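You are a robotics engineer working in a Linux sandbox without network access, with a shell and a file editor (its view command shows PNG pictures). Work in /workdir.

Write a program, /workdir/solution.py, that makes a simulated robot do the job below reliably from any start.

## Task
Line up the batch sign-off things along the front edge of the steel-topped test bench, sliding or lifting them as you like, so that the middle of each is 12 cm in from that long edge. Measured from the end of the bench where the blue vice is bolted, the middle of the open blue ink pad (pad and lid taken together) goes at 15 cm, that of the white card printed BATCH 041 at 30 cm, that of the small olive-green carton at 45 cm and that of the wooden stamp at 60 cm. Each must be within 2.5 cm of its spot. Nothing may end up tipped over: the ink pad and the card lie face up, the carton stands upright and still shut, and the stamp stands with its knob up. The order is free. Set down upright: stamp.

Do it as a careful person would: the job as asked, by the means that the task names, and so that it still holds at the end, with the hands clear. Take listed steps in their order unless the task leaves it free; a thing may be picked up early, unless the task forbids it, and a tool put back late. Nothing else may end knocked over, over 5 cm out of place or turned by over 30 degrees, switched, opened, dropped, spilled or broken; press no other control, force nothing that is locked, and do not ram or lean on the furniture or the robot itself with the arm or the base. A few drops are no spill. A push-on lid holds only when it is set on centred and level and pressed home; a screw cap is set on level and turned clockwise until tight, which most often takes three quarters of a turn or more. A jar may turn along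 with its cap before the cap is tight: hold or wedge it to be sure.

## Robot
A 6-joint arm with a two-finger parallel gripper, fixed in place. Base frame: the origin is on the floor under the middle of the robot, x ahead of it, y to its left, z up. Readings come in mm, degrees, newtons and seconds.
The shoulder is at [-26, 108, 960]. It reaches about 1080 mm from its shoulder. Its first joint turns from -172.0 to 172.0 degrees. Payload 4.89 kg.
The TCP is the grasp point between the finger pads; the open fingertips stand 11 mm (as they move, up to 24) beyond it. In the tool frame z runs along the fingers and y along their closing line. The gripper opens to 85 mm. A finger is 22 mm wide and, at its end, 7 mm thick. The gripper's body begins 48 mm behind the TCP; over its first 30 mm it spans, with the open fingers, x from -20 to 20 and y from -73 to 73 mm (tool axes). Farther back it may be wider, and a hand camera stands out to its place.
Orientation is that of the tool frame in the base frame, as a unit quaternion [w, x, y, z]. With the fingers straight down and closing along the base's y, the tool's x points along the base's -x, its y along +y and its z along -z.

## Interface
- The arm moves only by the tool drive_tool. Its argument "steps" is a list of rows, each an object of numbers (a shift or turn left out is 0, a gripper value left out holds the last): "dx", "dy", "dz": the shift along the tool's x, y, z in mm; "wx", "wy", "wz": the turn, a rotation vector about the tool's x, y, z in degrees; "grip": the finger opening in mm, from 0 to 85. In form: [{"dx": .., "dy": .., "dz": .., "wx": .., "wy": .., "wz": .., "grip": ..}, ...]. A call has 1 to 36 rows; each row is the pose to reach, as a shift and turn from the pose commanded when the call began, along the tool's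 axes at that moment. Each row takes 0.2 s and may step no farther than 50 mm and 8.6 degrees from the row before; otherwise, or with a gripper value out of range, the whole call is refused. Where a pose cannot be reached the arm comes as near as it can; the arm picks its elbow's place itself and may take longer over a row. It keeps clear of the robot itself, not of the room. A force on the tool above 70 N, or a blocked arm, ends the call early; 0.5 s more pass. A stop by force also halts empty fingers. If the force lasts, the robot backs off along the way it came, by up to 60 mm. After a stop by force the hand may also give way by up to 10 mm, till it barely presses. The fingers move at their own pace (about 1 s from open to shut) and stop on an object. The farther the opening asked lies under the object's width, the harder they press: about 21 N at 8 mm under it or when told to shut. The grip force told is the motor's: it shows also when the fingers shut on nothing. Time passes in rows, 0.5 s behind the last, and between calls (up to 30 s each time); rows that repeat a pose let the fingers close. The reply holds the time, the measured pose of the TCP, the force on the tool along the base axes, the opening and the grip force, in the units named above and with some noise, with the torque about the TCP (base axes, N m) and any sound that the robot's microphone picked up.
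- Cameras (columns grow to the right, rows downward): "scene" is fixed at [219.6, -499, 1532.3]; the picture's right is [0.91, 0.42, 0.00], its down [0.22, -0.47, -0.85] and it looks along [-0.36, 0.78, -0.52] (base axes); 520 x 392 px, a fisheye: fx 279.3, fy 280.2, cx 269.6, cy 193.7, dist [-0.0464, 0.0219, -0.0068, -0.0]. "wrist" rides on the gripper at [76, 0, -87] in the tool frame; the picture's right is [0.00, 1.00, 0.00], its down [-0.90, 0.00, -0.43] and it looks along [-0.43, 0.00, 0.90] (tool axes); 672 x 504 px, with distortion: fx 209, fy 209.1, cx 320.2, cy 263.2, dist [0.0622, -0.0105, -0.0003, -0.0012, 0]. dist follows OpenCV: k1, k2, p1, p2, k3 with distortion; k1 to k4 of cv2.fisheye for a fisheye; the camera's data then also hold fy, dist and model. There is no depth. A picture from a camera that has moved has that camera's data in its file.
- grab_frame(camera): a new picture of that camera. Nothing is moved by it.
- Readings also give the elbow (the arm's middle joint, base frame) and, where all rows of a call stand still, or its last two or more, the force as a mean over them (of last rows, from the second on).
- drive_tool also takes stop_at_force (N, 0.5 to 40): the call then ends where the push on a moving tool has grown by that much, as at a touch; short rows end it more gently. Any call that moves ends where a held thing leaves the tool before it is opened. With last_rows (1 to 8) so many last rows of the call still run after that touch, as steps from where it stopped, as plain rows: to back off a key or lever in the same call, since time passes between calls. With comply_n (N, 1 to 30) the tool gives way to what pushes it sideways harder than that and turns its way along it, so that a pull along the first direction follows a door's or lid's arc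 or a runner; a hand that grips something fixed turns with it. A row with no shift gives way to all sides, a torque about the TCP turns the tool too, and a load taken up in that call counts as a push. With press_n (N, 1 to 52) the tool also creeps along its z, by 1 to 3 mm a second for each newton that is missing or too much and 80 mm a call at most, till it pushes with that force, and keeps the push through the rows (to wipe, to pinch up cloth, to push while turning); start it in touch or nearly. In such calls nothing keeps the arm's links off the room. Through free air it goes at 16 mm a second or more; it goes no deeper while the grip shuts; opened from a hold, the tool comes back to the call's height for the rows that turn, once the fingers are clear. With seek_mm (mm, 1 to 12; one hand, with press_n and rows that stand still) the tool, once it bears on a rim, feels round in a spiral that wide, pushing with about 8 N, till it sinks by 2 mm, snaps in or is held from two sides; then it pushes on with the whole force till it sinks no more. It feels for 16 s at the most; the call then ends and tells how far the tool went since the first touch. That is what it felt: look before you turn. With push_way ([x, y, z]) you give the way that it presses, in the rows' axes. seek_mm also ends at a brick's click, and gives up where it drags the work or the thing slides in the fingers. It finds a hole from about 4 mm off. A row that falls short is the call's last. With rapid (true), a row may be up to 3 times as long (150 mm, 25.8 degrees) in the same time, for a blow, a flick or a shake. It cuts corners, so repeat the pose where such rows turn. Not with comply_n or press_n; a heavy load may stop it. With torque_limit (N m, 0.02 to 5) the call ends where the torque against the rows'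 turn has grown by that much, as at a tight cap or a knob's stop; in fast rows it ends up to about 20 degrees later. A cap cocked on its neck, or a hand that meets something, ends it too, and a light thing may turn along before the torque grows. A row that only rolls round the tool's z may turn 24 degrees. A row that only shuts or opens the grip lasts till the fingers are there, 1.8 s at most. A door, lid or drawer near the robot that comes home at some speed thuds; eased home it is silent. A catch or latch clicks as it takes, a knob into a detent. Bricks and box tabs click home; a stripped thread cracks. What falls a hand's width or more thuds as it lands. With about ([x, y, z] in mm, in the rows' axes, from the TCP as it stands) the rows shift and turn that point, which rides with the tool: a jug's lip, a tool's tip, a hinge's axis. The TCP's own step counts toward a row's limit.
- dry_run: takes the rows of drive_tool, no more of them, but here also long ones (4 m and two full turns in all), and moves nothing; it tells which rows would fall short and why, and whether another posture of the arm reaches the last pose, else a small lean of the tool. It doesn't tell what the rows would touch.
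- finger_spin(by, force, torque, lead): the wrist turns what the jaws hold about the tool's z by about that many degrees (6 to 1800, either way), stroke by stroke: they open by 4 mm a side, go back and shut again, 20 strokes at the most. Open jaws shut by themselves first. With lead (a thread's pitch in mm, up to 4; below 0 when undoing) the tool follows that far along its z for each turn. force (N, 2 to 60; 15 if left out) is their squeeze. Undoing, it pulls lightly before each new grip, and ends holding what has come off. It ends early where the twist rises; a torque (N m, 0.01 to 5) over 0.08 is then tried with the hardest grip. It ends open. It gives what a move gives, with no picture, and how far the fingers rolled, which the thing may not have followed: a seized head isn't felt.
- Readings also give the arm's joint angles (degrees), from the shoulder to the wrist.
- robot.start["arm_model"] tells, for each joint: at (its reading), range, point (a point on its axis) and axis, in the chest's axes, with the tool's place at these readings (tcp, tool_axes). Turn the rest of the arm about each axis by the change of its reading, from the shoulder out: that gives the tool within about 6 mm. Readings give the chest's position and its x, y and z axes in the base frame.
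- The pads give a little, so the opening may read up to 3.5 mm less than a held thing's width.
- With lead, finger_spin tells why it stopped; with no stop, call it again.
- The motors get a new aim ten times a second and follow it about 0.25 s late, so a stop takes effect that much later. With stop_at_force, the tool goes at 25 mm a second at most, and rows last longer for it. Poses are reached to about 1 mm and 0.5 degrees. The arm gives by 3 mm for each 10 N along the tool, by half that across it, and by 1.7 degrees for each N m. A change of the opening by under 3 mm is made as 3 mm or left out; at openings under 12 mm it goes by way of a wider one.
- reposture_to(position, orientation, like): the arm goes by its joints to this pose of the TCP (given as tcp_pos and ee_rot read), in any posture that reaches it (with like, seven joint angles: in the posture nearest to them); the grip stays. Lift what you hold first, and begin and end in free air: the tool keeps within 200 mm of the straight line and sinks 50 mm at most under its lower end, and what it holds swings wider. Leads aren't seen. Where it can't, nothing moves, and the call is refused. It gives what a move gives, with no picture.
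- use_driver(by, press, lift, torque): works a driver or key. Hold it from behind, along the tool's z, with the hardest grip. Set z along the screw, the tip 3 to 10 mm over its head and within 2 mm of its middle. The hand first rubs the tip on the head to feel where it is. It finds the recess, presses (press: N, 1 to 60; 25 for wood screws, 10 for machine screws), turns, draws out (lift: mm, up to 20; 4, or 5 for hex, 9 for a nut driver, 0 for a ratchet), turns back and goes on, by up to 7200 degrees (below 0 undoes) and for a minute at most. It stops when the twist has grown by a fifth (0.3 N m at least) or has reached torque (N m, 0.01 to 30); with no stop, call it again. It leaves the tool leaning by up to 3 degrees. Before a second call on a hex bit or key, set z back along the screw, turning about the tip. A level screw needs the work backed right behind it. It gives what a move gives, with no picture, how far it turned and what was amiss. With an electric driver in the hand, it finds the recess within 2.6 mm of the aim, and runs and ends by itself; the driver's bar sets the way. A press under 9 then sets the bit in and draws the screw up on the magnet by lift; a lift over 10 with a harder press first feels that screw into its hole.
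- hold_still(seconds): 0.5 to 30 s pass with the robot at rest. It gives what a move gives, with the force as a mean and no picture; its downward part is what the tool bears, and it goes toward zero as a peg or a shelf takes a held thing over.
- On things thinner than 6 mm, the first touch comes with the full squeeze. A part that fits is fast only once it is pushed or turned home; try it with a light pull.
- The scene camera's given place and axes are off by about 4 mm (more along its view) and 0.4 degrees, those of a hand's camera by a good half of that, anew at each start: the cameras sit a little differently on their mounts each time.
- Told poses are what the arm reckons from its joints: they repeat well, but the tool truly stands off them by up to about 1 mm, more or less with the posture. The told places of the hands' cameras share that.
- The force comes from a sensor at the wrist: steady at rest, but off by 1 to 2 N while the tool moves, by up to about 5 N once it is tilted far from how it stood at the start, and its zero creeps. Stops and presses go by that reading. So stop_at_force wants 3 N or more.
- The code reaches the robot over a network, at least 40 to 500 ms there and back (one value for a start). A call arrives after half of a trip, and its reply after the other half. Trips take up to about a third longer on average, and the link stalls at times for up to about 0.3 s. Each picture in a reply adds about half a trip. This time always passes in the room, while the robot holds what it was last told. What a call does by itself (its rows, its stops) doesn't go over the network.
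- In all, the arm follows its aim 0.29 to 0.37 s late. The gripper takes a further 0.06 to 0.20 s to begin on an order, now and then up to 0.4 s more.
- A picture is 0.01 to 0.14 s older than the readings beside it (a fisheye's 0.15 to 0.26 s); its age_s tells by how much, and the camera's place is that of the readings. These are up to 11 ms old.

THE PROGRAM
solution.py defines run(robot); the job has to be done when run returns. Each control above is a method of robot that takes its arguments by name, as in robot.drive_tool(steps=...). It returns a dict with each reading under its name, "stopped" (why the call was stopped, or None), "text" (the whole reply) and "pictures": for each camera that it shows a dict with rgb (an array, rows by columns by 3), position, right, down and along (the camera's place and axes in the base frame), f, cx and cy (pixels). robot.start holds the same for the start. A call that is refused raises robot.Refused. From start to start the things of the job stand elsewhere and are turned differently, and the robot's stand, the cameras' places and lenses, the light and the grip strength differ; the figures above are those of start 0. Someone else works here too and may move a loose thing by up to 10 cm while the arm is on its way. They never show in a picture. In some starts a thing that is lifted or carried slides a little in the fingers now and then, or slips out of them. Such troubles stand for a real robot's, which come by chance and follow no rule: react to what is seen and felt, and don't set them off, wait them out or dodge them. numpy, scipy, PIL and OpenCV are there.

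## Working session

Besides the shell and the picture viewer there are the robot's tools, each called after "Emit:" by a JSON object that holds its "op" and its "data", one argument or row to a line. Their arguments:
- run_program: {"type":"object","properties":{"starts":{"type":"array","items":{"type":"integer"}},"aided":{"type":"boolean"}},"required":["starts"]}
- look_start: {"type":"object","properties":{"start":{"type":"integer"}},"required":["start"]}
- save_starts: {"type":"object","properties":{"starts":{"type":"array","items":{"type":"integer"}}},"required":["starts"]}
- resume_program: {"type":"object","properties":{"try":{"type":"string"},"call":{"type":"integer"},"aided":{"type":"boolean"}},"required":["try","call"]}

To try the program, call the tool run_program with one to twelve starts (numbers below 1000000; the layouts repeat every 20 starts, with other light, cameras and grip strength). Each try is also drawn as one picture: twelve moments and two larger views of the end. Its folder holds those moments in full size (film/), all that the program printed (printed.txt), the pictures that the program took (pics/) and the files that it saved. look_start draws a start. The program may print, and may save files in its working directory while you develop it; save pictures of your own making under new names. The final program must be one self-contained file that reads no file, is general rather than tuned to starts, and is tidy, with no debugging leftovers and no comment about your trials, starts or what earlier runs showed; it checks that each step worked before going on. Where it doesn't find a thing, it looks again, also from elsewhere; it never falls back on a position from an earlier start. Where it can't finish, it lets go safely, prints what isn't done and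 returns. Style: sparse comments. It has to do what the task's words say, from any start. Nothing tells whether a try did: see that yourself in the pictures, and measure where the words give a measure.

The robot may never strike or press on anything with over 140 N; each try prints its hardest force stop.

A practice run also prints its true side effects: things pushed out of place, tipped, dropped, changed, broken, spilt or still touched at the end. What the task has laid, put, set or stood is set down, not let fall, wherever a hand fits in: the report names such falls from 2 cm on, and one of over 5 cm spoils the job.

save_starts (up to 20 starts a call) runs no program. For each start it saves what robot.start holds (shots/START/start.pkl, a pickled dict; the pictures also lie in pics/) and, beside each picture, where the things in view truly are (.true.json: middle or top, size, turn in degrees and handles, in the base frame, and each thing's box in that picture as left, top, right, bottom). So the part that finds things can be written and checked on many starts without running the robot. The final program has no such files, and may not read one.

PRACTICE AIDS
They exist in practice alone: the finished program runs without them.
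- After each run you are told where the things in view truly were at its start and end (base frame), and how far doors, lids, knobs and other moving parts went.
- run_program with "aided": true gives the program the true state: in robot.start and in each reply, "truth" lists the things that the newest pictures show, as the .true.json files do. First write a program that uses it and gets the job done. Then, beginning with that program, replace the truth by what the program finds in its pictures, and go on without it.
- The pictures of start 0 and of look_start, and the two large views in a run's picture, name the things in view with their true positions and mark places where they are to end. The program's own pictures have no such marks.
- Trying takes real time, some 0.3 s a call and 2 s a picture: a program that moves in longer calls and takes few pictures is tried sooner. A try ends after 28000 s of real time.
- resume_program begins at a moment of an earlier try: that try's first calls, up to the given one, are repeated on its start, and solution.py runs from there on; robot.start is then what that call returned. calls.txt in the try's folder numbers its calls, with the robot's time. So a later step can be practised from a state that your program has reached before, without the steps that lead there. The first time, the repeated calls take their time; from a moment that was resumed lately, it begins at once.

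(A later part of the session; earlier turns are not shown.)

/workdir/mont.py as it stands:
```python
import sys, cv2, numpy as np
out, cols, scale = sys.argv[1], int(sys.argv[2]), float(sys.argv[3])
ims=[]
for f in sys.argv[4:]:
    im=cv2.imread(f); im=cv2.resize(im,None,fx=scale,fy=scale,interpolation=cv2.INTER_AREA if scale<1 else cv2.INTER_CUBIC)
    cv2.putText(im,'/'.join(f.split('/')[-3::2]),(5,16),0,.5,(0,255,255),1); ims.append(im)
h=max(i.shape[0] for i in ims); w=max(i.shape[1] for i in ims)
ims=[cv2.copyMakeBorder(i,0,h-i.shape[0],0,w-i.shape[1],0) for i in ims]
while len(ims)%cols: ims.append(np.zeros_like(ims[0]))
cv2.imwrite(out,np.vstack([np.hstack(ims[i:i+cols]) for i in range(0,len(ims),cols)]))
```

View /workdir/view/a.png

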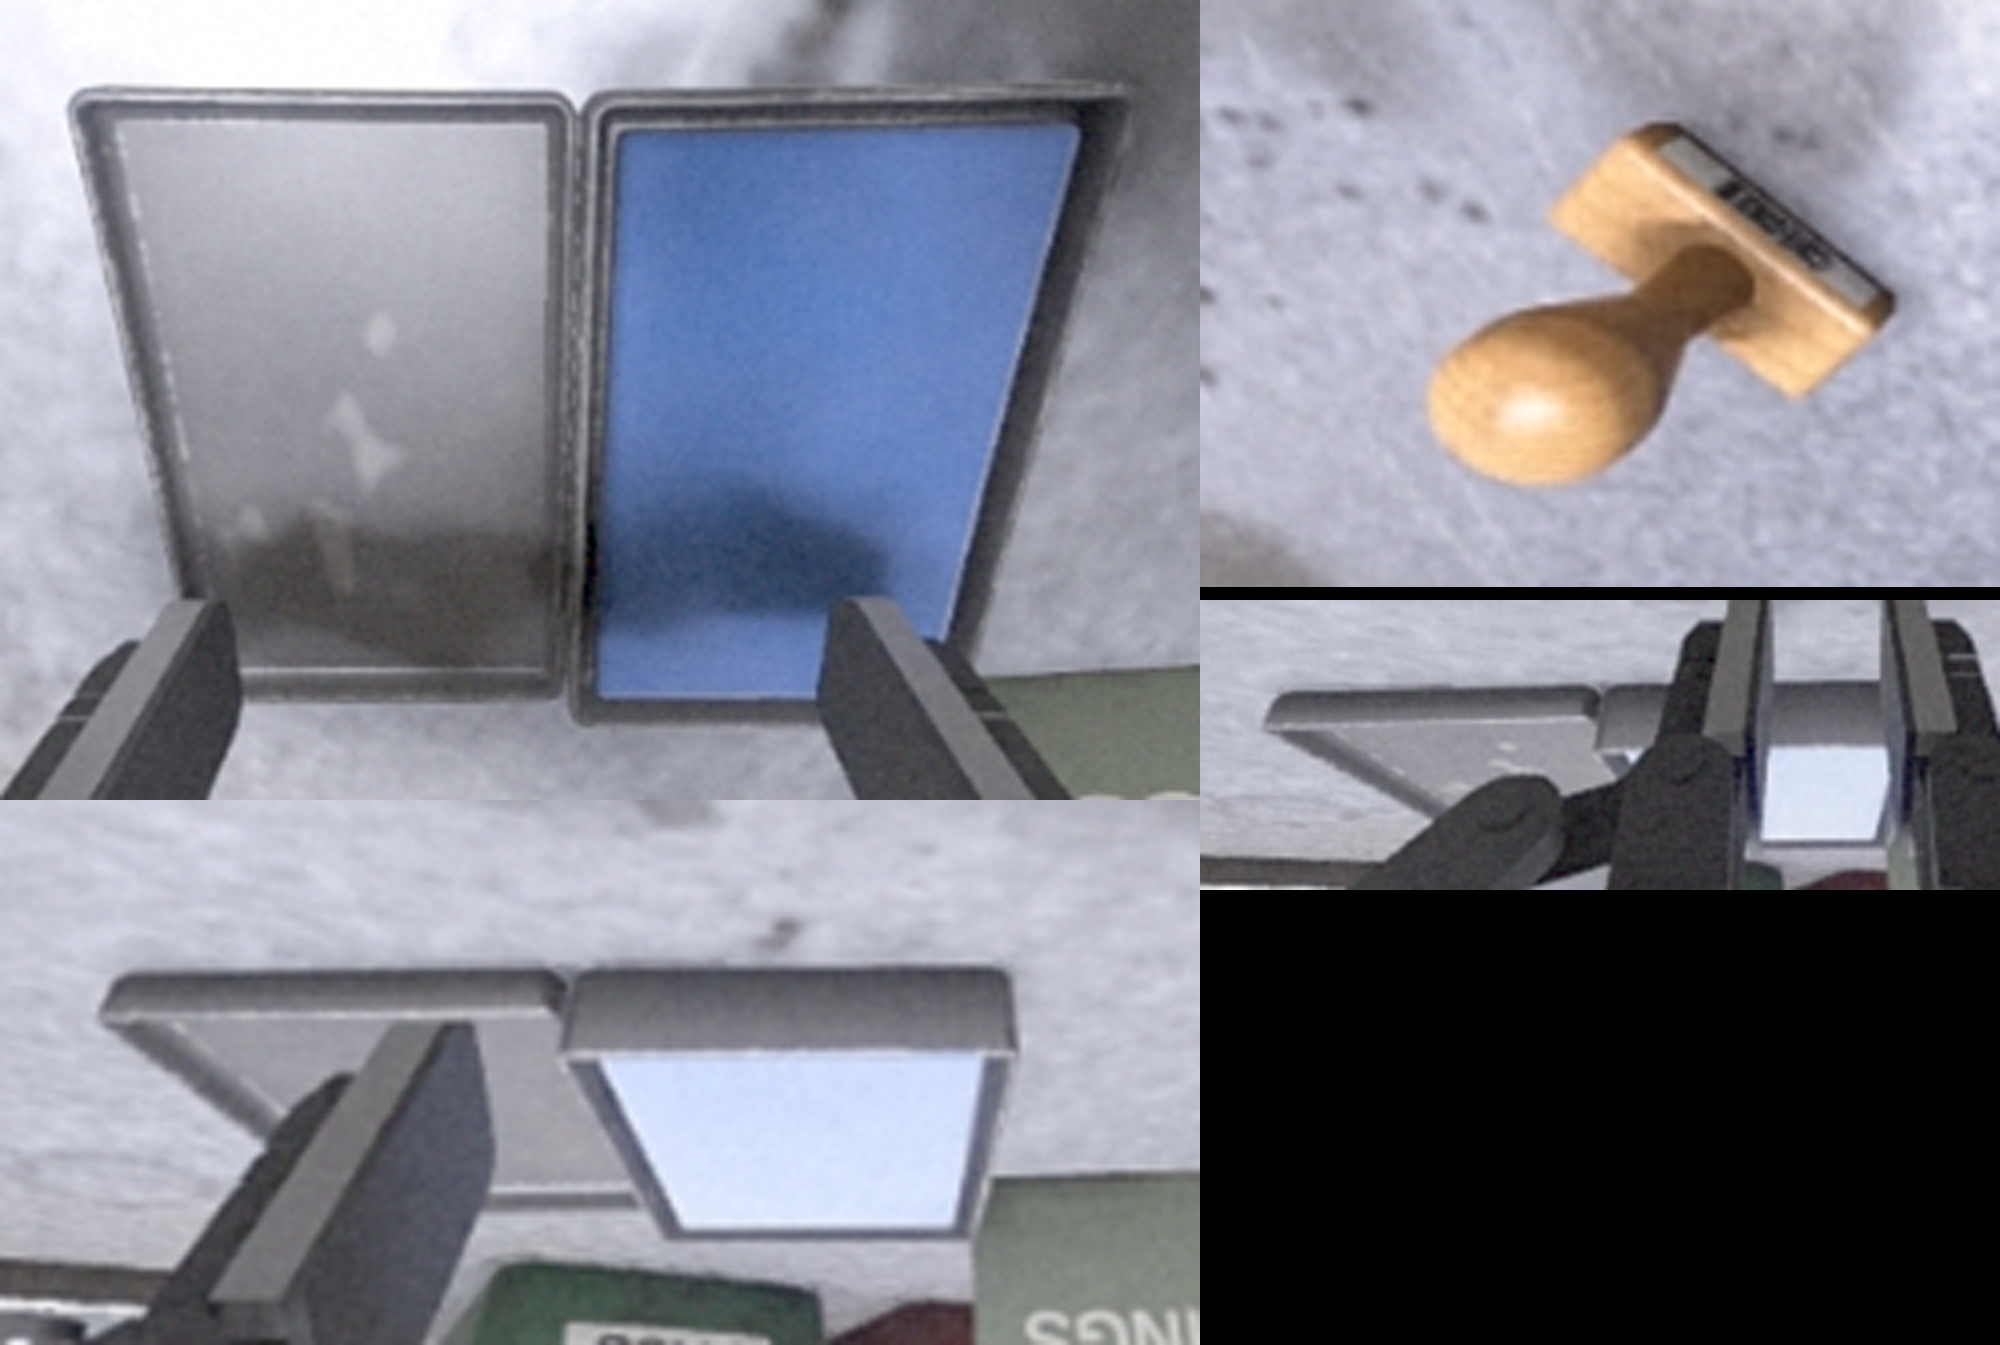

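```bash
cd /workdir; cat > solution.py <<'EOF'
import pickle
import numpy as np
from scipy.spatial.transform import Rotation as Rot

def rot(q): return Rot.from_quat([q[1], q[2], q[3], q[0]]).as_matrix()
def down(yaw, tilt=0):
    return Rot.from_euler('z', yaw, degrees=True).as_matrix() @ Rot.from_euler('y', -tilt, degrees=True).as_matrix() @ np.diag([-1., 1, -1])
def dirv(a): return np.array([np.cos(np.radians(a)), np.sin(np.radians(a))])

def run(robot):
    st = {'r': robot.start}
    def move(p, R, grip=None, step=40, tag='', hold=0, **kw):
        r = st['r']
        p0, R0 = np.array(r['tcp_pos']), rot(r['ee_rot'])
        d = R0.T @ (np.array(p) - p0)
        w = Rot.from_matrix(R0.T @ R).as_rotvec(degrees=True)
        n = int(max(1, np.ceil(np.linalg.norm(d) / step), np.ceil(np.linalg.norm(w) / 8)))
        rows = [dict(zip(['dx', 'dy', 'dz', 'wx', 'wy', 'wz'], map(float, np.r_[d, w] * (k + 1) / n))) for k in range(n)]
        rows += [dict(rows[-1]) for _ in range(hold)]
        if grip is not None:
            for x in rows: x['grip'] = grip
        r = st['r'] = robot.drive_tool(steps=rows, **kw)
        if tag: print(tag, np.round(p), r['tcp_pos'], r['stopped'], r['t'], r['wrist_force'], r['grip_width'], r['gripper_force'])
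        return r
    def grip(g, tag='grip'):
        r = st['r'] = robot.drive_tool(steps=[{'grip': g}])
        print(tag, g, r['tcp_pos'], r['stopped'], r['t'], r['wrist_force'], r['grip_width'], r['gripper_force'])
    def truth(n):
        r = robot.grab_frame(camera='wrist')
        for t in r['truth']:
            if t['name'] == n: print('   ', n, t['centre'], t['yaw'], t['tilt'], t['foot_top_z'])
    T = {t['name']: t for t in robot.start['truth']}
    f = np.array(T['front of the test bench']['top'][:2])
    c = f + [191 - 884, 615 - 106]
    U = np.array([1, -1]) / 2 ** .5; V = np.array([1, 1]) / 2 ** .5
    P = lambda u, v, z: np.r_[c + u * U + v * V, 820 + z]
    move(P(200, 100, 200), down(45))
    for g in (85, 74, 50, 32, 0):
        move(P(200, 100, 40), down(45)); grip(g)
        r = move(P(200, 100, 0), down(45), step=3, tag='touch', stop_at_force=4)
        r = st['r'] = robot.hold_still(seconds=0.5); print('   ', r['tcp_pos'], r['wrist_force'])
    print(r['text'])
    move(P(200, 100, 150), down(45))
    pad = np.array(T['ink pad']['centre'][:2]); e = dirv(-20)
    move(np.r_[pad + 36 * e, 970], down(70))
    move(np.r_[pad + 36 * e, 870], down(70))
    r = move(np.r_[pad + 36 * e, 830], down(70), step=3, tag='lid', stop_at_force=4); print(r['text'])
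    move(np.r_[pad + 36 * e, 970], down(70))
    # carton
    b = np.array(T['small carton']['centre'][:2])
    move(np.r_[b, 970], down(-15), 85)
    move(np.r_[b, 880], down(-15), step=10, tag='carton', stop_at_force=8)
    grip(44)
    truth('small carton')
    move(np.r_[b, 892], down(-15), step=5, tag='lift', hold=3); truth('small carton')
    move(P(520, 75, 72), down(-45), step=10, tag='carry'); truth('small carton')
    r = move(P(520, 75, 50), down(-45), step=3, tag='down', stop_at_force=4); truth('small carton')
    grip(70)
    move(P(520, 75, 150), down(-45), tag='up'); truth('small carton')
    # pad
    g = pad - 35 * e
    move(np.r_[g, 970], down(70), 85)
    move(np.r_[g, 870], down(70), 85); truth('ink pad')
    move(np.r_[g, 839.5], down(70), step=5, tag='pad', stop_at_force=5)
    grip(64); truth('ink pad')
    move(np.r_[g, 854], down(70), step=5, tag='lift', hold=3); truth('ink pad')
    move(P(640, 215, 34), down(45), step=10, tag='carry'); truth('ink pad')
    move(P(400, 215, 34), down(45), step=15, tag='carry'); truth('ink pad')
    move(P(115, 120, 34), down(45), step=15, tag='carry'); truth('ink pad')
    r = move(P(115, 120, 10), down(45), step=3, tag='down', stop_at_force=4); truth('ink pad')
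    grip(85)
    move(P(115, 120, 150), down(45), tag='up'); truth('ink pad')
    # card
    k = np.array(T['batch card']['centre'][:2])
    move(np.r_[k, 970], down(-25), 50)
    move(np.r_[k, 860], down(-25)); truth('batch card')
    r = move(np.r_[k, 830], down(-25), step=3, tag='card', stop_at_force=4)
    z = r['tcp_pos'][2]
    r = move(np.r_[P(300, 120, 0)[:2], z], down(-45), step=8, tag='slide', press_n=6); print(r['text']); truth('batch card')
    move(P(300, 120, 150), down(-45), tag='up'); truth('batch card')
    robot.grab_frame(camera='scene')
EOF
```

```text
(no output)
```

Emit:
{"op": "run_program", "data": {
  "starts": [1],
  "aided": true
}}

```text
start 1: the program crashed; ended at 84 s after 54 calls; force stops 0; side effects: sill box tipped; o ring tipped; o ring tipped; ink pad is still touched; picture: runs/003_start1/film.png
truly, at the start (base frame, mm): ink pad middle [756.0, 262.0, 828.0], turned -110.0 degrees; front of the test bench top [884.0, 106.0, 820.0], turned -135.0 degrees; batch card middle [588.0, 470.0, 821.0], turned -115.0 degrees; small carton middle [672.0, 375.0, 861.0], turned -105.0 degrees; rubber stamp middle [817.0, 84.0, 859.0], turned -95.0 degrees; small carton flap middle [672.0, 375.0, 904.0], turned to -0.0 degrees (shut 0.0, open 100.0)
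truly, at the end (base frame, mm): ink pad middle [577.0, 484.0, 828.0], turned -127.0 degrees; batch card middle [486.0, 546.0, 821.0], turned -127.0 degrees; small carton middle [615.0, 313.0, 845.0], turned 121.0 degrees; bench scale tare button middle [689.0, 632.0, 839.0], slid to -0.0 (shut 0.0, open 2.0); small carton flap middle [650.0, 337.0, 844.0], turned to -0.0 degrees (shut 0.0, open 100.0); rejected valve middle [751.0, 557.0, 831.0], turned -40.0 degrees; rejected valve middle [764.0, 530.0, 831.0], turned -37.0 degrees; reject tray middle [774.0, 534.0, 840.0], turned -135.0 degrees; vice crank middle [484.0, 753.0, 914.0], turned to 0.0 degrees (shut 0.0, open 2520.0); bench scale middle [710.0, 732.0, 829.0], turned -45.0 degrees; pass tray middle [866.0, 442.0, 840.0], turned -135.0 degrees; passed valve middle [863.0, 448.0, 831.0], turned -47.0 degrees; weighing bowl middle [870.0, 644.0, 848.0], turned -135.0 degrees; vice jaw middle [573.0, 842.0, 874.0], slid to 0.0 (shut 0.0, open 28.0); passed valve middle [885.0, 432.0, 831.0], turned -46.0 degrees
truly, parts that move: small carton flap turns from 0 (shut) to 100 (open) degrees: -0 at the start, -0 to 0.1 on the way, -0 at the end; vice crank turns from 0 (shut) to 2520 (open) degrees: 0 at the start, 0 to 0 on the way, 0 at the end; bench scale tare button slides from 0 (shut) to 2 (open) mm: -0 at the start, -0 to -0 on the way, -0 at the end; vice jaw slides from 0 (shut) to 28 (open) mm: 0 at the start, 0 to 0 on the way, 0 at the end; top bench drawer slides from 0 (shut) to 380 (open) mm: 0 at the start, 0 to 0 on the way, 0 at the end; middle bench drawer slides from 0 (shut) to 380 (open) mm: 0 at the start, 0 to 0 on the way, 0 at the end
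 873.0] -105.0 1 [831.0, 915.0]
carry [612. 300. 892.] [611.7, 300.3, 891.9] None 58.9 [0.0, 0.3, -0.1] 49.2 13.2
    small carton [611.0, 301.0, 873.0] -135.0 0 [831.0, 915.0]
down [612. 300. 870.] [612.1, 300.3, 880.6] stopped in row 6: the force on the tool changed by as much as was asked; the commanded pose now lies on the row's line, as far along as the tool got 61.0 [-0.1, -0.1, 0.8] 49.2 13.6
    small carton [612.0, 301.0, 862.0] -135.0 0 [820.0, 903.0]
grip 70 [612.0, 300.4, 880.7] None 62.5 [-0.3, -0.3, 0.6] 70.3 0.2
up [612. 300. 970.] [611.6, 300.6, 970.3] None 63.8 [0.3, -0.3, -0.1] 70.3 0.0
    small carton [612.0, 301.0, 861.0] -135.0 0 [820.0, 903.0]
    ink pad [756.0, 262.0, 828.0] -110.0 0 [820.0, 836.0]
pad [723. 274. 840.] [723.5, 274.6, 871.0] stopped in row 3: the force on the tool changed by as much as was asked; the commanded pose now lies on the row's line, as far along as the tool got 70.4 [0.6, 0.0, 2.2] 85.1 0.0
grip 64 [723.7, 274.7, 877.0] None 71.8 [0.8, -0.2, 13.9] 65.1 3.3
    ink pad [756.0, 262.0, 828.0] -110.0 0 [820.0, 836.0]
lift [723. 274. 854.] [725.6, 274.1, 872.8] None 74.2 [4.6, -0.4, 47.9] 68.8 13.1
    ink pad [756.0, 262.0, 828.0] -110.0 0 [820.0, 836.0]
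carry [796. 314. 854.] [794.8, 311.8, 844.5] None 77.5 [-3.6, -5.5, 22.8] 69.6 9.0
    ink pad [807.0, 280.0, 828.0] -127.0 0 [820.0, 836.0]
carry [626. 484. 854.] [624.5, 484.0, 848.5] None 81.8 [1.2, -0.7, 2.9] 65.1 0.5
    ink pad [636.0, 453.0, 828.0] -127.0 0 [820.0, 836.0]
carry [357. 619. 854.] [567.3, 512.8, 849.7] stopped in row 5: the held thing left the tool; the commanded pose is now the measured one 83.4 [0.1, -1.0, 2.3] 64.8 0.6
    ink pad [577.0, 483.0, 828.0] -127.0 0 [820.0, 836.0]
Traceback (most recent call last):
  File "solution.py", line 70, in run
    r = move(P(115, 120, 10), down(45), step=3, tag='down', stop_at_force=4); truth('ink pad')
  File "solution.py", line 22, in move
    r = st['r'] = robot.drive_tool(steps=rows, **kw)
                  ~~~~~~~~~~~~~~~~^^^^^^^^^^^^^^^^^^
Refused: the rows must be a list of 1 to 36 entries
```

```bash
cd /workdir; head -60 runs/003_start1/printed.txt | cut -c1-60,130-400 | head -0; sed -e 's/the force on the tool changed by as much as was asked; the commanded pose now lies on the row.s line, as far along as the tool got/F/' runs/003_start1/printed.txt | head -58
```

```text
grip 85 [403.9, 544.3, 859.8] None 7.9 [-0.5, 0.2, 0.3] 85.1 0.0
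touch [403. 544. 820.] [402.5, 544.9, 831.8] stopped in row 13: F 11.0 [-0.1, 0.0, 0.2] 85.1 0.0
    [402.6, 544.9, 831.8] [-0.3, -0.3, 0.2]
grip 74 [403.2, 544.2, 860.2] None 14.1 [0.0, 0.2, -0.4] 74.4 0.2
touch [403. 544. 820.] [403.5, 544.2, 835.7] stopped in row 11: F 16.9 [-0.1, -0.6, 0.6] 74.4 0.7
    [403.5, 544.2, 835.7] [0.0, -0.5, 0.7]
grip 50 [403.3, 544.2, 859.7] None 20.3 [-0.5, 0.2, -0.3] 50.3 0.0
touch [403. 544. 820.] [402.9, 544.0, 841.6] stopped in row 9: F 22.6 [-0.2, 0.4, 0.4] 50.3 0.1
    [403.0, 544.1, 841.6] [-0.1, 0.4, 0.6]
grip 32 [403.0, 544.2, 860.5] None 25.9 [-0.1, -0.1, -0.5] 32.6 0.0
touch [403. 544. 820.] [402.9, 544.7, 844.1] stopped in row 8: F 28.1 [-0.1, 0.2, 0.9] 32.6 0.1
    [402.9, 544.7, 844.1] [-0.1, 0.0, 0.8]
grip 0 [403.6, 543.7, 859.8] None 31.5 [-0.3, -0.1, -0.2] 0.0 23.4
touch [403. 544. 820.] [402.9, 544.3, 844.7] stopped in row 8: F 33.6 [0.0, -0.1, 1.0] 0.0 23.7
    [402.9, 544.3, 844.7] [0.1, -0.2, 0.9]
t: 34.7
tcp_pos: [402.9, 544.3, 844.7]
ee_rot: [0.0, -0.383, 0.924, 0.0]
wrist_force: [0.1, -0.2, 0.9]
mean force: [-0.18, -0.16, 0.84]
torque: [0.02, 0.01, 0.03]
grip_width: 0.0
gripper_force: 23.5
joint angles: [45.8, 30.8, 0.0, 96.6, 127.5, 90.0, 0.8]
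elbow: [207.0, 161.1, 1324.9]
chest position: [-0.0, -0.1, 960.2]
chest axes: [[1.0, 0.0, 0.0], [0.0, 1.0, 0.0], [0.0, 0.0, 1.0]]
lid [790. 250. 830.] [789.9, 250.0, 848.7] stopped in row 10: F 43.6 [0.5, 0.2, 0.9] 0.0 22.2
t: 43.6
tcp_pos: [789.9, 250.0, 848.7]
ee_rot: [0.002, -0.576, 0.818, 0.0]
wrist_force: [0.5, 0.2, 0.9]
torque: [-0.01, 0.04, 0.03]
grip_width: 0.0
gripper_force: 22.2
joint angles: [8.9, 45.7, 0.0, 69.4, 115.4, 89.9, -61.4]
elbow: [359.0, 54.1, 1257.2]
joints allow a turn about the tool's z of: [230.0, -110.0]
chest position: [-0.0, -0.1, 960.2]
chest axes: [[1.0, 0.0, 0.0], [0.0, 1.0, 0.0], [0.0, 0.0, 1.0]]
stopped in row 10: F
carton [672. 375. 880.] [672.3, 374.8, 880.2] None 52.4 [-0.4, 0.3, 0.8] 85.1 0.1
grip 44 [672.3, 374.9, 880.6] None 53.9 [-0.1, -0.1, 1.3] 49.2 14.0
    small carton [672.0, 375.0, 861.0] -105.0 0 [820.0, 903.0]
lift [672. 375. 892.] [671.8, 375.6, 891.6] None 56.0 [0.1, 0.0, -0.2] 49.2 14.1
    small carton [671.0, 376.0, 873.0] -105.0 1 [831.0, 915.0]
carry [612. 300. 892.] [611.7, 300.3, 891.9] None 58.9 [0.0, 0.3, -0.1] 49.2 13.2
    small carton [611.0, 301.0, 873.0] -135.0 0 [831.0, 915.0]
down [612. 300. 870.] [612.1, 300.3, 880.6] stopped in row 6: F 61.0 [-0.1, -0.1, 0.8] 49.2 13.6
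    small carton [612.0, 301.0, 862.0] -135.0 0 [820.0, 903.0]
grip 70 [612.0, 300.4, 880.7] None 62.5 [-0.3, -0.3, 0.6] 70.3 0.2
up [612. 300. 970.] [611.6, 300.6, 970.3] None 63.8 [0.3, -0.3, -0.1] 70.3 0.0
    small carton [612.0, 301.0, 861.0] -135.0 0 [820.0, 903.0]
    ink pad [756.0, 262.0, 828.0] -110.0 0 [820.0, 836.0]
pad [723. 274. 840.] [723.5, 274.6, 871.0] stopped in row 3: F 70.4 [0.6, 0.0, 2.2] 85.1 0.0
grip 64 [723.7, 274.7, 877.0] None 71.8 [0.8, -0.2, 13.9] 65.1 3.3
    ink pad [756.0, 262.0, 828.0] -110.0 0 [820.0, 836.0]
lift [723. 274. 854.] [725.6, 274.1, 872.8] None 74.2 [4.6, -0.4, 47.9] 68.8 13.1
```

View /workdir/runs/003_start1/film.png

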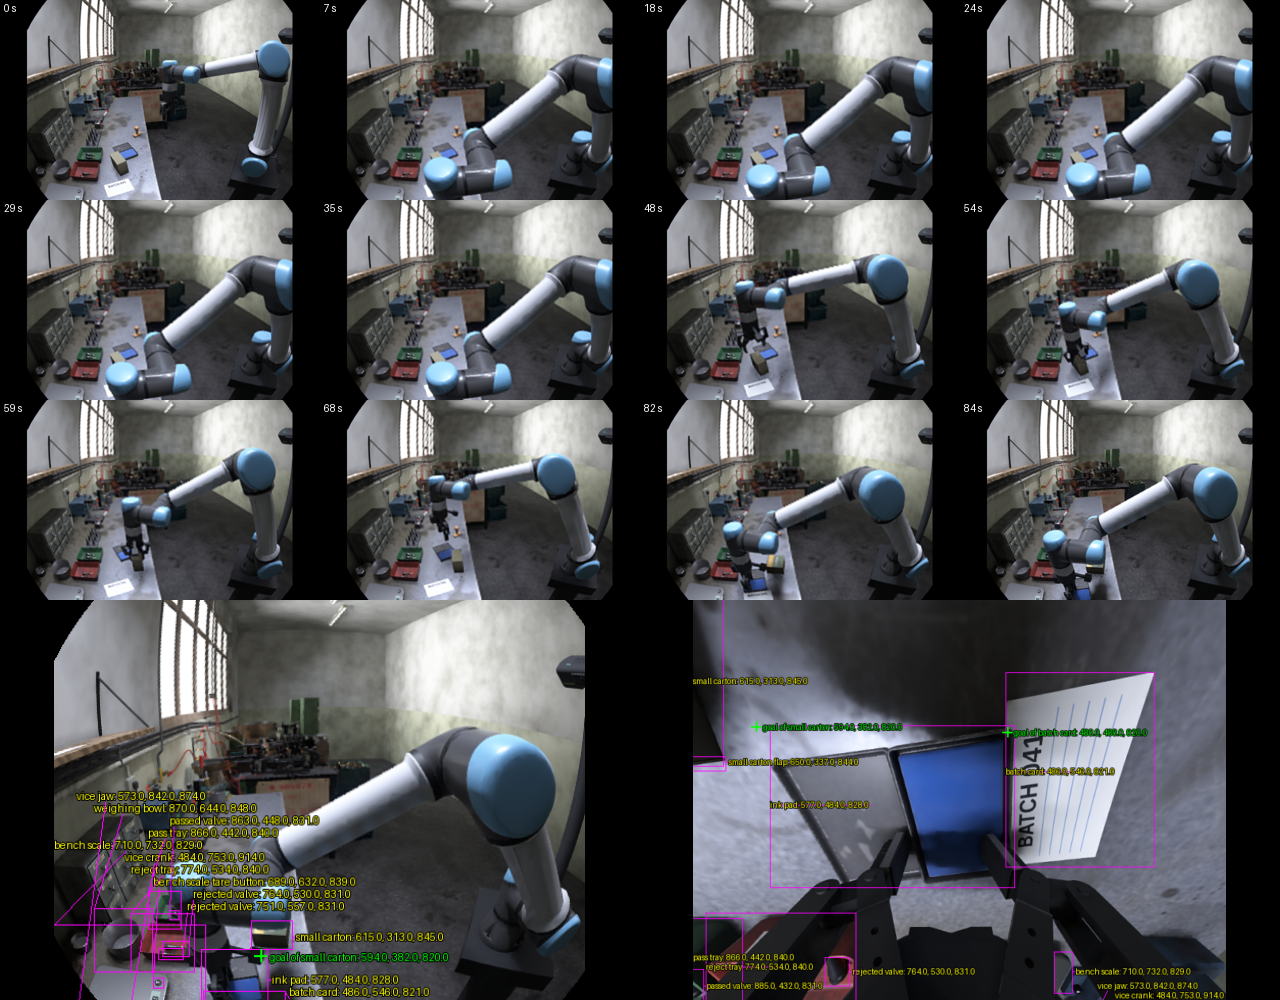

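```bash
cd /workdir; python3 - <<'EOF'
s=open('solution.py').read()
a=s.index("    move(P(200, 100, 200), down(45))")
s=s[:a]+'''    pad = np.array(T['ink pad']['centre'][:2]); e = dirv(-20)
    k = np.array(T['batch card']['centre'][:2])
    move(np.r_[k, 1020], down(-25), 50)
    move(np.r_[k, 860], down(-25)); truth('batch card')
    r = move(np.r_[k, 830], down(-25), step=3, tag='card', stop_at_force=4)
    z = r['tcp_pos'][2]
    r = move(np.r_[P(300, 120, 0)[:2], z], down(-45), step=8, tag='slide', press_n=6); truth('batch card')
    move(P(300, 120, 150), down(-45), tag='up'); truth('batch card')
    b = np.array(T['small carton']['centre'][:2])
    move(np.r_[b, 970], down(-15), 70)
    move(np.r_[b, 880], down(-15), step=10, tag='carton', stop_at_force=8)
    grip(42)
    move(np.r_[b, 892], down(-15), step=5, tag='lift', hold=3); truth('small carton')
    move(P(440, 110, 72), down(-45), step=10, tag='carry'); truth('small carton')
    r = move(P(440, 110, 50), down(-45), step=3, tag='down', stop_at_force=4); truth('small carton')
    grip(70)
    move(P(440, 110, 150), down(-45), tag='up'); truth('small carton')
    g = pad - 35 * e
    move(np.r_[g, 970], down(70), 85)
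    move(np.r_[g, 870], down(70), 85); truth('ink pad')
    r = move(np.r_[g, 841.5], down(70), step=5, tag='pad', stop_at_force=5)
    if r['stopped']: return
    grip(62); truth('ink pad')
    move(np.r_[g, 856], down(70), step=5, tag='lift', hold=3); truth('ink pad')
    move(P(640, 215, 36), down(45), step=10, tag='carry'); truth('ink pad')
    move(P(300, 215, 36), down(45), step=15, tag='carry'); truth('ink pad')
    move(P(115, 120, 36), down(45), step=15, tag='carry'); truth('ink pad')
    r = move(P(115, 120, 10), down(45), step=3, tag='down', stop_at_force=4); truth('ink pad')
    grip(85)
    move(P(115, 120, 150), down(45), tag='up'); truth('ink pad')
    s = np.array(T['rubber stamp']['centre'][:2])
    move(np.r_[s, 970], down(85), 60); truth('rubber stamp')
    r = move(np.r_[s, 885], down(85), step=10, tag='stamp', stop_at_force=5)
    grip(0); truth('rubber stamp')
    move(np.r_[s, 897], down(85), step=5, tag='lift', hold=3); truth('rubber stamp')
    move(P(600, 120, 77), down(45), step=12, tag='carry'); truth('rubber stamp')
    r = move(P(600, 120, 55), down(45), step=3, tag='down', stop_at_force=4); truth('rubber stamp')
    grip(60)
    move(P(600, 120, 150), down(45), tag='up'); truth('rubber stamp')
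    move(P(400, 180, 230), down(45), 85, tag='up'); truth('rubber stamp')
    robot.grab_frame(camera='scene')
'''
s=s.replace("r['stopped'], r['t']","(r['stopped'] or '')[:40], r['t']")
open('solution.py','w').write(s)
EOF
```

```text
(no output)
```

Emit:
{"op": "run_program", "data": {
  "starts": [1],
  "aided": true
}}

```text
start 1: the program ran to its end; ended at 84 s after 56 calls; force stops 0; side effects: none; picture: runs/004_start1/film.png
truly, at the start (base frame, mm): ink pad middle [756.0, 262.0, 828.0], turned -110.0 degrees; front of the test bench top [884.0, 106.0, 820.0], turned -135.0 degrees; batch card middle [588.0, 470.0, 821.0], turned -115.0 degrees; small carton middle [672.0, 375.0, 861.0], turned -105.0 degrees; rubber stamp middle [817.0, 84.0, 859.0], turned -95.0 degrees; small carton flap middle [672.0, 375.0, 904.0], turned to -0.0 degrees (shut 0.0, open 100.0)
truly, at the end (base frame, mm): ink pad middle [383.0, 593.0, 828.0], turned -135.0 degrees; front of the test bench top [884.0, 106.0, 820.0], turned -135.0 degrees; batch card middle [497.0, 487.0, 821.0], turned -132.0 degrees; small carton middle [580.0, 383.0, 861.0], turned -135.0 degrees; rubber stamp middle [699.0, 276.0, 859.0], turned -136.0 degrees; small carton flap middle [580.0, 383.0, 904.0], turned to -0.0 degrees (shut 0.0, open 100.0); bench scale tare button middle [689.0, 632.0, 839.0], slid to -0.0 (shut 0.0, open 2.0); rejected valve middle [764.0, 530.0, 831.0], turned -37.0 degrees; reject tray middle [774.0, 534.0, 840.0], turned -135.0 degrees; rejected valve middle [751.0, 557.0, 831.0], turned -40.0 degrees; pass tray middle [866.0, 442.0, 840.0], turned -135.0 degrees; vice crank middle [484.0, 753.0, 914.0], turned to 0.0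 degrees (shut 0.0, open 2520.0); passed valve middle [863.0, 448.0, 831.0], turned -47.0 degrees; passed valve middle [885.0, 432.0, 831.0], turned -46.0 degrees; bench scale middle [710.0, 732.0, 829.0], turned -45.0 degrees; weighing bowl middle [870.0, 644.0, 848.0], turned -135.0 degrees
truly, parts that move: small carton flap turns from 0 (shut) to 100 (open) degrees: -0 at the start, -0 to -0 on the way, -0 at the end; bench scale tare button slides from 0 (shut) to 2 (open) mm: -0 at the start, -0 to -0 on the way, -0 at the end; vice crank turns from 0 (shut) to 2520 (open) degrees: 0 at the start, 0 to 0 on the way, 0 at the end; top bench drawer slides from 0 (shut) to 380 (open) mm: 0 at the start, 0 to 0 on the way, 0 at the end; vice jaw slides from 0 (shut) to 28 (open) mm: 0 at the start, 0 to 0 on the way, 0 at the end; tally button slides from 0 (shut) to 4 (open) mm: -0 at the start, -0 to -0 on the way, -0 at the end; tally zero button slides from 0 (shut) to 4 (open) mm: -0 at the start, -0 to -0 on the way, -0 at the end
9.2 19.0
    small carton [580.0, 383.0, 861.0] -135.0 0 [820.0, 903.0]
grip 70 [580.0, 381.8, 880.2]  30.7 [-0.3, 0.1, 0.5] 70.3 0.2
up [580. 382. 970.] [579.3, 381.6, 970.4]  32.0 [-0.2, 0.1, 0.3] 70.3 0.1
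    small carton [580.0, 383.0, 861.0] -135.0 0 [820.0, 903.0]
    ink pad [756.0, 262.0, 828.0] -110.0 0 [820.0, 836.0]
pad [723. 274. 842.] [723.5, 273.4, 841.5]  39.4 [0.2, 0.3, 0.4] 85.1 0.1
grip 62 [724.2, 273.2, 844.5]  40.7 [-1.0, 0.6, 6.9] 72.5 30.0
    ink pad [758.0, 261.0, 828.0] -110.0 0 [820.0, 836.0]
lift [723. 274. 856.] [722.6, 274.3, 853.3]  42.8 [-0.3, 0.0, -1.1] 72.5 29.2
    ink pad [756.0, 263.0, 836.0] -110.0 1 [826.0, 846.0]
carry [796. 314. 856.] [795.0, 314.6, 855.8]  45.5 [-1.1, 0.0, -0.9] 72.5 29.8
    ink pad [821.0, 290.0, 837.0] -135.0 1 [828.0, 845.0]
carry [555. 555. 856.] [556.1, 554.6, 855.2]  51.0 [0.4, -0.1, -0.1] 72.5 29.5
    ink pad [582.0, 530.0, 836.0] -135.0 1 [827.0, 845.0]
carry [357. 619. 856.] [356.7, 619.5, 855.8]  54.8 [0.3, -0.5, -0.8] 72.5 30.3
    ink pad [382.0, 594.0, 836.0] -135.0 0 [828.0, 845.0]
down [357. 619. 830.] [357.8, 618.5, 847.3] stopped in row 6: the force on the tool  56.7 [-0.3, -0.5, 1.5] 72.5 29.8
    ink pad [383.0, 593.0, 828.0] -135.0 0 [820.0, 836.0]
grip 85 [357.1, 619.4, 847.0]  58.0 [0.0, 0.1, 0.5] 85.1 0.1
up [357. 619. 970.] [357.3, 617.0, 970.4]  59.6 [-0.4, 0.2, 0.0] 85.1 0.1
    ink pad [383.0, 593.0, 828.0] -135.0 0 [820.0, 836.0]
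    rubber stamp [817.0, 84.0, 859.0] -95.0 0 [820.0, 898.0]
stamp [817.  84. 885.] [817.5, 84.3, 884.9]  68.3 [0.2, 0.1, 0.8] 60.3 0.1
grip 0 [817.5, 84.4, 885.2]  69.8 [0.1, 0.3, 1.3] 31.1 31.9
    rubber stamp [817.0, 84.0, 859.0] -95.0 1 [820.0, 898.0]
lift [817.  84. 897.] [816.7, 83.9, 896.7]  71.9 [-0.2, -0.4, -0.6] 31.1 31.5
    rubber stamp [817.0, 84.0, 871.0] -95.0 1 [832.0, 910.0]
carry [700. 276. 897.] [699.8, 275.7, 897.5]  76.6 [0.0, -0.3, -0.4] 31.1 31.5
    rubber stamp [700.0, 276.0, 872.0] -135.0 1 [832.0, 911.0]
down [700. 276. 875.] [700.1, 275.4, 885.1] stopped in row 7: the force on the tool  78.7 [0.1, -0.2, 1.1] 31.1 31.7
    rubber stamp [700.0, 276.0, 859.0] -136.0 1 [820.0, 898.0]
grip 60 [700.1, 275.4, 885.1]  80.2 [-0.2, 0.1, 0.5] 60.3 0.1
up [700. 276. 970.] [700.0, 275.5, 970.2]  81.5 [-0.1, 0.2, -0.3] 60.3 0.0
    rubber stamp [699.0, 276.0, 859.0] -136.0 0 [820.0, 898.0]
up [ 601.  459. 1050.] [601.4, 459.9, 1050.4]  83.6 [-0.3, 0.0, -0.3] 85.1 0.0
    rubber stamp [699.0, 276.0, 859.0] -136.0 0 [820.0, 898.0]
```

```bash
cd /workdir; head -12 runs/004_start1/printed.txt; ls runs/004_start1/pics/*wrist.png | wc -l; python3 mont.py view/a.png 4 0.7 $(ls runs/004_start1/pics/*wrist.png | sed -n '2p;3p;4p;5p;9p;11p;13p;18p;20p;22p;23p;24p')
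```

```text
    batch card [588.0, 470.0, 821.0] -115.0 0 [820.0, 822.0]
card [588. 470. 830.] [588.2, 470.2, 844.1] stopped in row 8: the force on the tool  7.0 [-0.3, 0.0, 1.4] 50.3 0.4
slide [488. 488. 844.] [488.3, 487.0, 843.9]  10.4 [2.3, -1.0, 5.8] 50.7 1.2
    batch card [498.0, 487.0, 821.0] -132.0 0 [820.0, 822.0]
up [488. 488. 970.] [488.2, 487.4, 968.2]  12.1 [0.1, 0.1, -0.9] 50.3 0.0
    batch card [497.0, 487.0, 821.0] -132.0 0 [820.0, 822.0]
carton [672. 375. 880.] [672.6, 374.5, 880.3]  20.2 [0.0, 0.4, 0.3] 70.3 0.0
grip 42 [672.6, 374.5, 880.4]  22.3 [-0.4, 0.5, 0.3] 49.2 19.0
lift [672. 375. 892.] [671.9, 375.1, 892.1]  24.2 [-0.2, 0.1, -0.6] 49.2 18.6
    small carton [671.0, 376.0, 873.0] -105.0 0 [831.0, 915.0]
carry [580. 382. 892.] [580.3, 381.8, 891.6]  27.1 [0.3, -0.2, -0.1] 49.2 19.0
    small carton [580.0, 383.0, 873.0] -135.0 0 [831.0, 914.0]
23
```

View /workdir/view/a.png

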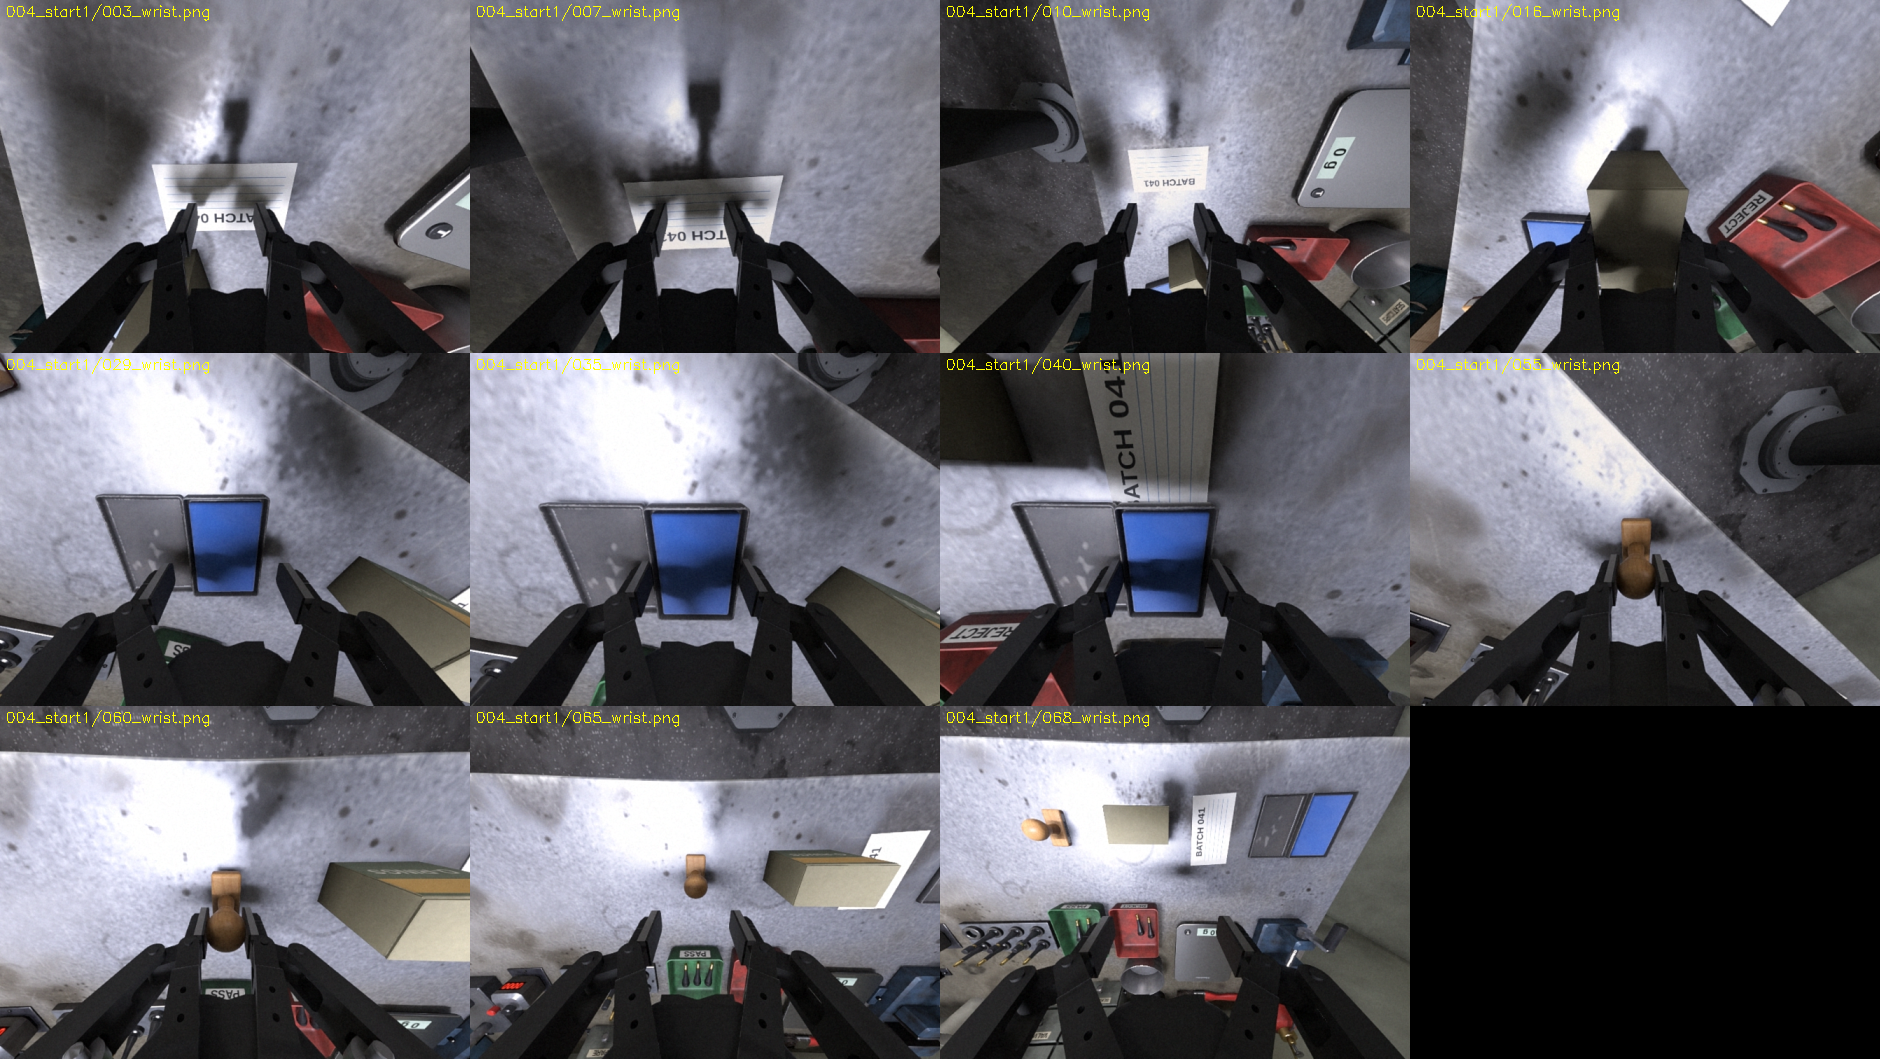

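```bash
cd /workdir; df -h . | tail -1; cp solution.py test_manip.py; cat > solution.py <<'EOF'
import pickle
import numpy as np
from scipy.spatial.transform import Rotation as Rot

def rot(q): return Rot.from_quat([q[1], q[2], q[3], q[0]]).as_matrix()
def down(yaw, tilt=0):
    return Rot.from_euler('z', yaw, degrees=True).as_matrix() @ Rot.from_euler('y', -tilt, degrees=True).as_matrix() @ np.diag([-1., 1, -1])
def dirv(a): return np.array([np.cos(np.radians(a)), np.sin(np.radians(a))])
def pull(p):
    p = np.array(p, float)
    rmax = np.hypot(np.sqrt(800 ** 2 - (p[2] + 242 - 960) ** 2) + 100, 133)
    d = p[:2] - [60, 0]
    p[:2] = [60, 0] + d * min(1, rmax / np.linalg.norm(d))
    return p

def run(robot):
    st = {'r': robot.start}
    log = []
    T = {t['name']: t for t in robot.start['truth']}
    def move(p, R):
        p = pull(p)
        r = st['r']
        p0, R0 = np.array(r['tcp_pos']), rot(r['ee_rot'])
        d = R0.T @ (np.array(p) - p0)
        w = Rot.from_matrix(R0.T @ R).as_rotvec(degrees=True)
        n = int(max(1, np.ceil(np.linalg.norm(d) / 40), np.ceil(np.linalg.norm(w) / 8)))
        rows = [dict(zip(['dx', 'dy', 'dz', 'wx', 'wy', 'wz'], map(float, np.r_[d, w] * (k + 1) / n))) for k in range(n)]
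        st['r'] = robot.drive_tool(steps=rows + rows[-1:] * 2)
    def shot(tag):
        r = robot.grab_frame(camera='wrist')
        T.update({t['name']: t for t in r['truth']})
        log.append((tag, r['pictures']['wrist'], dict(T), st['r']['tcp_pos'], st['r']['ee_rot']))
    log.append(('start', robot.start['pictures']['wrist'], dict(T), st['r']['tcp_pos'], st['r']['ee_rot']))
    if 'front of the test bench' not in T:
        move([500, 350, 1100], down(45)); shot('extra')
    f = np.array(T['front of the test bench']['top'][:2])
    c = f + [191 - 884, 615 - 106]
    U = np.array([1, -1]) / 2 ** .5; V = np.array([1, 1]) / 2 ** .5
    P = lambda u, v, z: np.r_[c + u * U + v * V, 820 + z]
    move(P(400, -60, 280), down(45)); shot('edge')
    for u, v, z in ((130, 160, 260), (330, 230, 230), (520, 130, 230), (720, 200, 200), (850, 120, 170)):
        move(P(u, v, z), down(45)); shot('survey')
    for n, y in [('rubber stamp', 85), ('ink pad', 70), ('small carton', -15), ('batch card', -25)]:
        p = np.array(T[n]['centre'])
        move(np.r_[p[:2] + 50 * V, 820 + 140], down(45)); shot(n)
        move(np.r_[p[:2] + 10 * dirv(y), 820 + 125], down(y)); shot(n + ' hover')
    pickle.dump((c, log), open('log.pkl', 'wb'))
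EOF
```

```text
/dev/vda        252G  1.5G   80G   2% /
```

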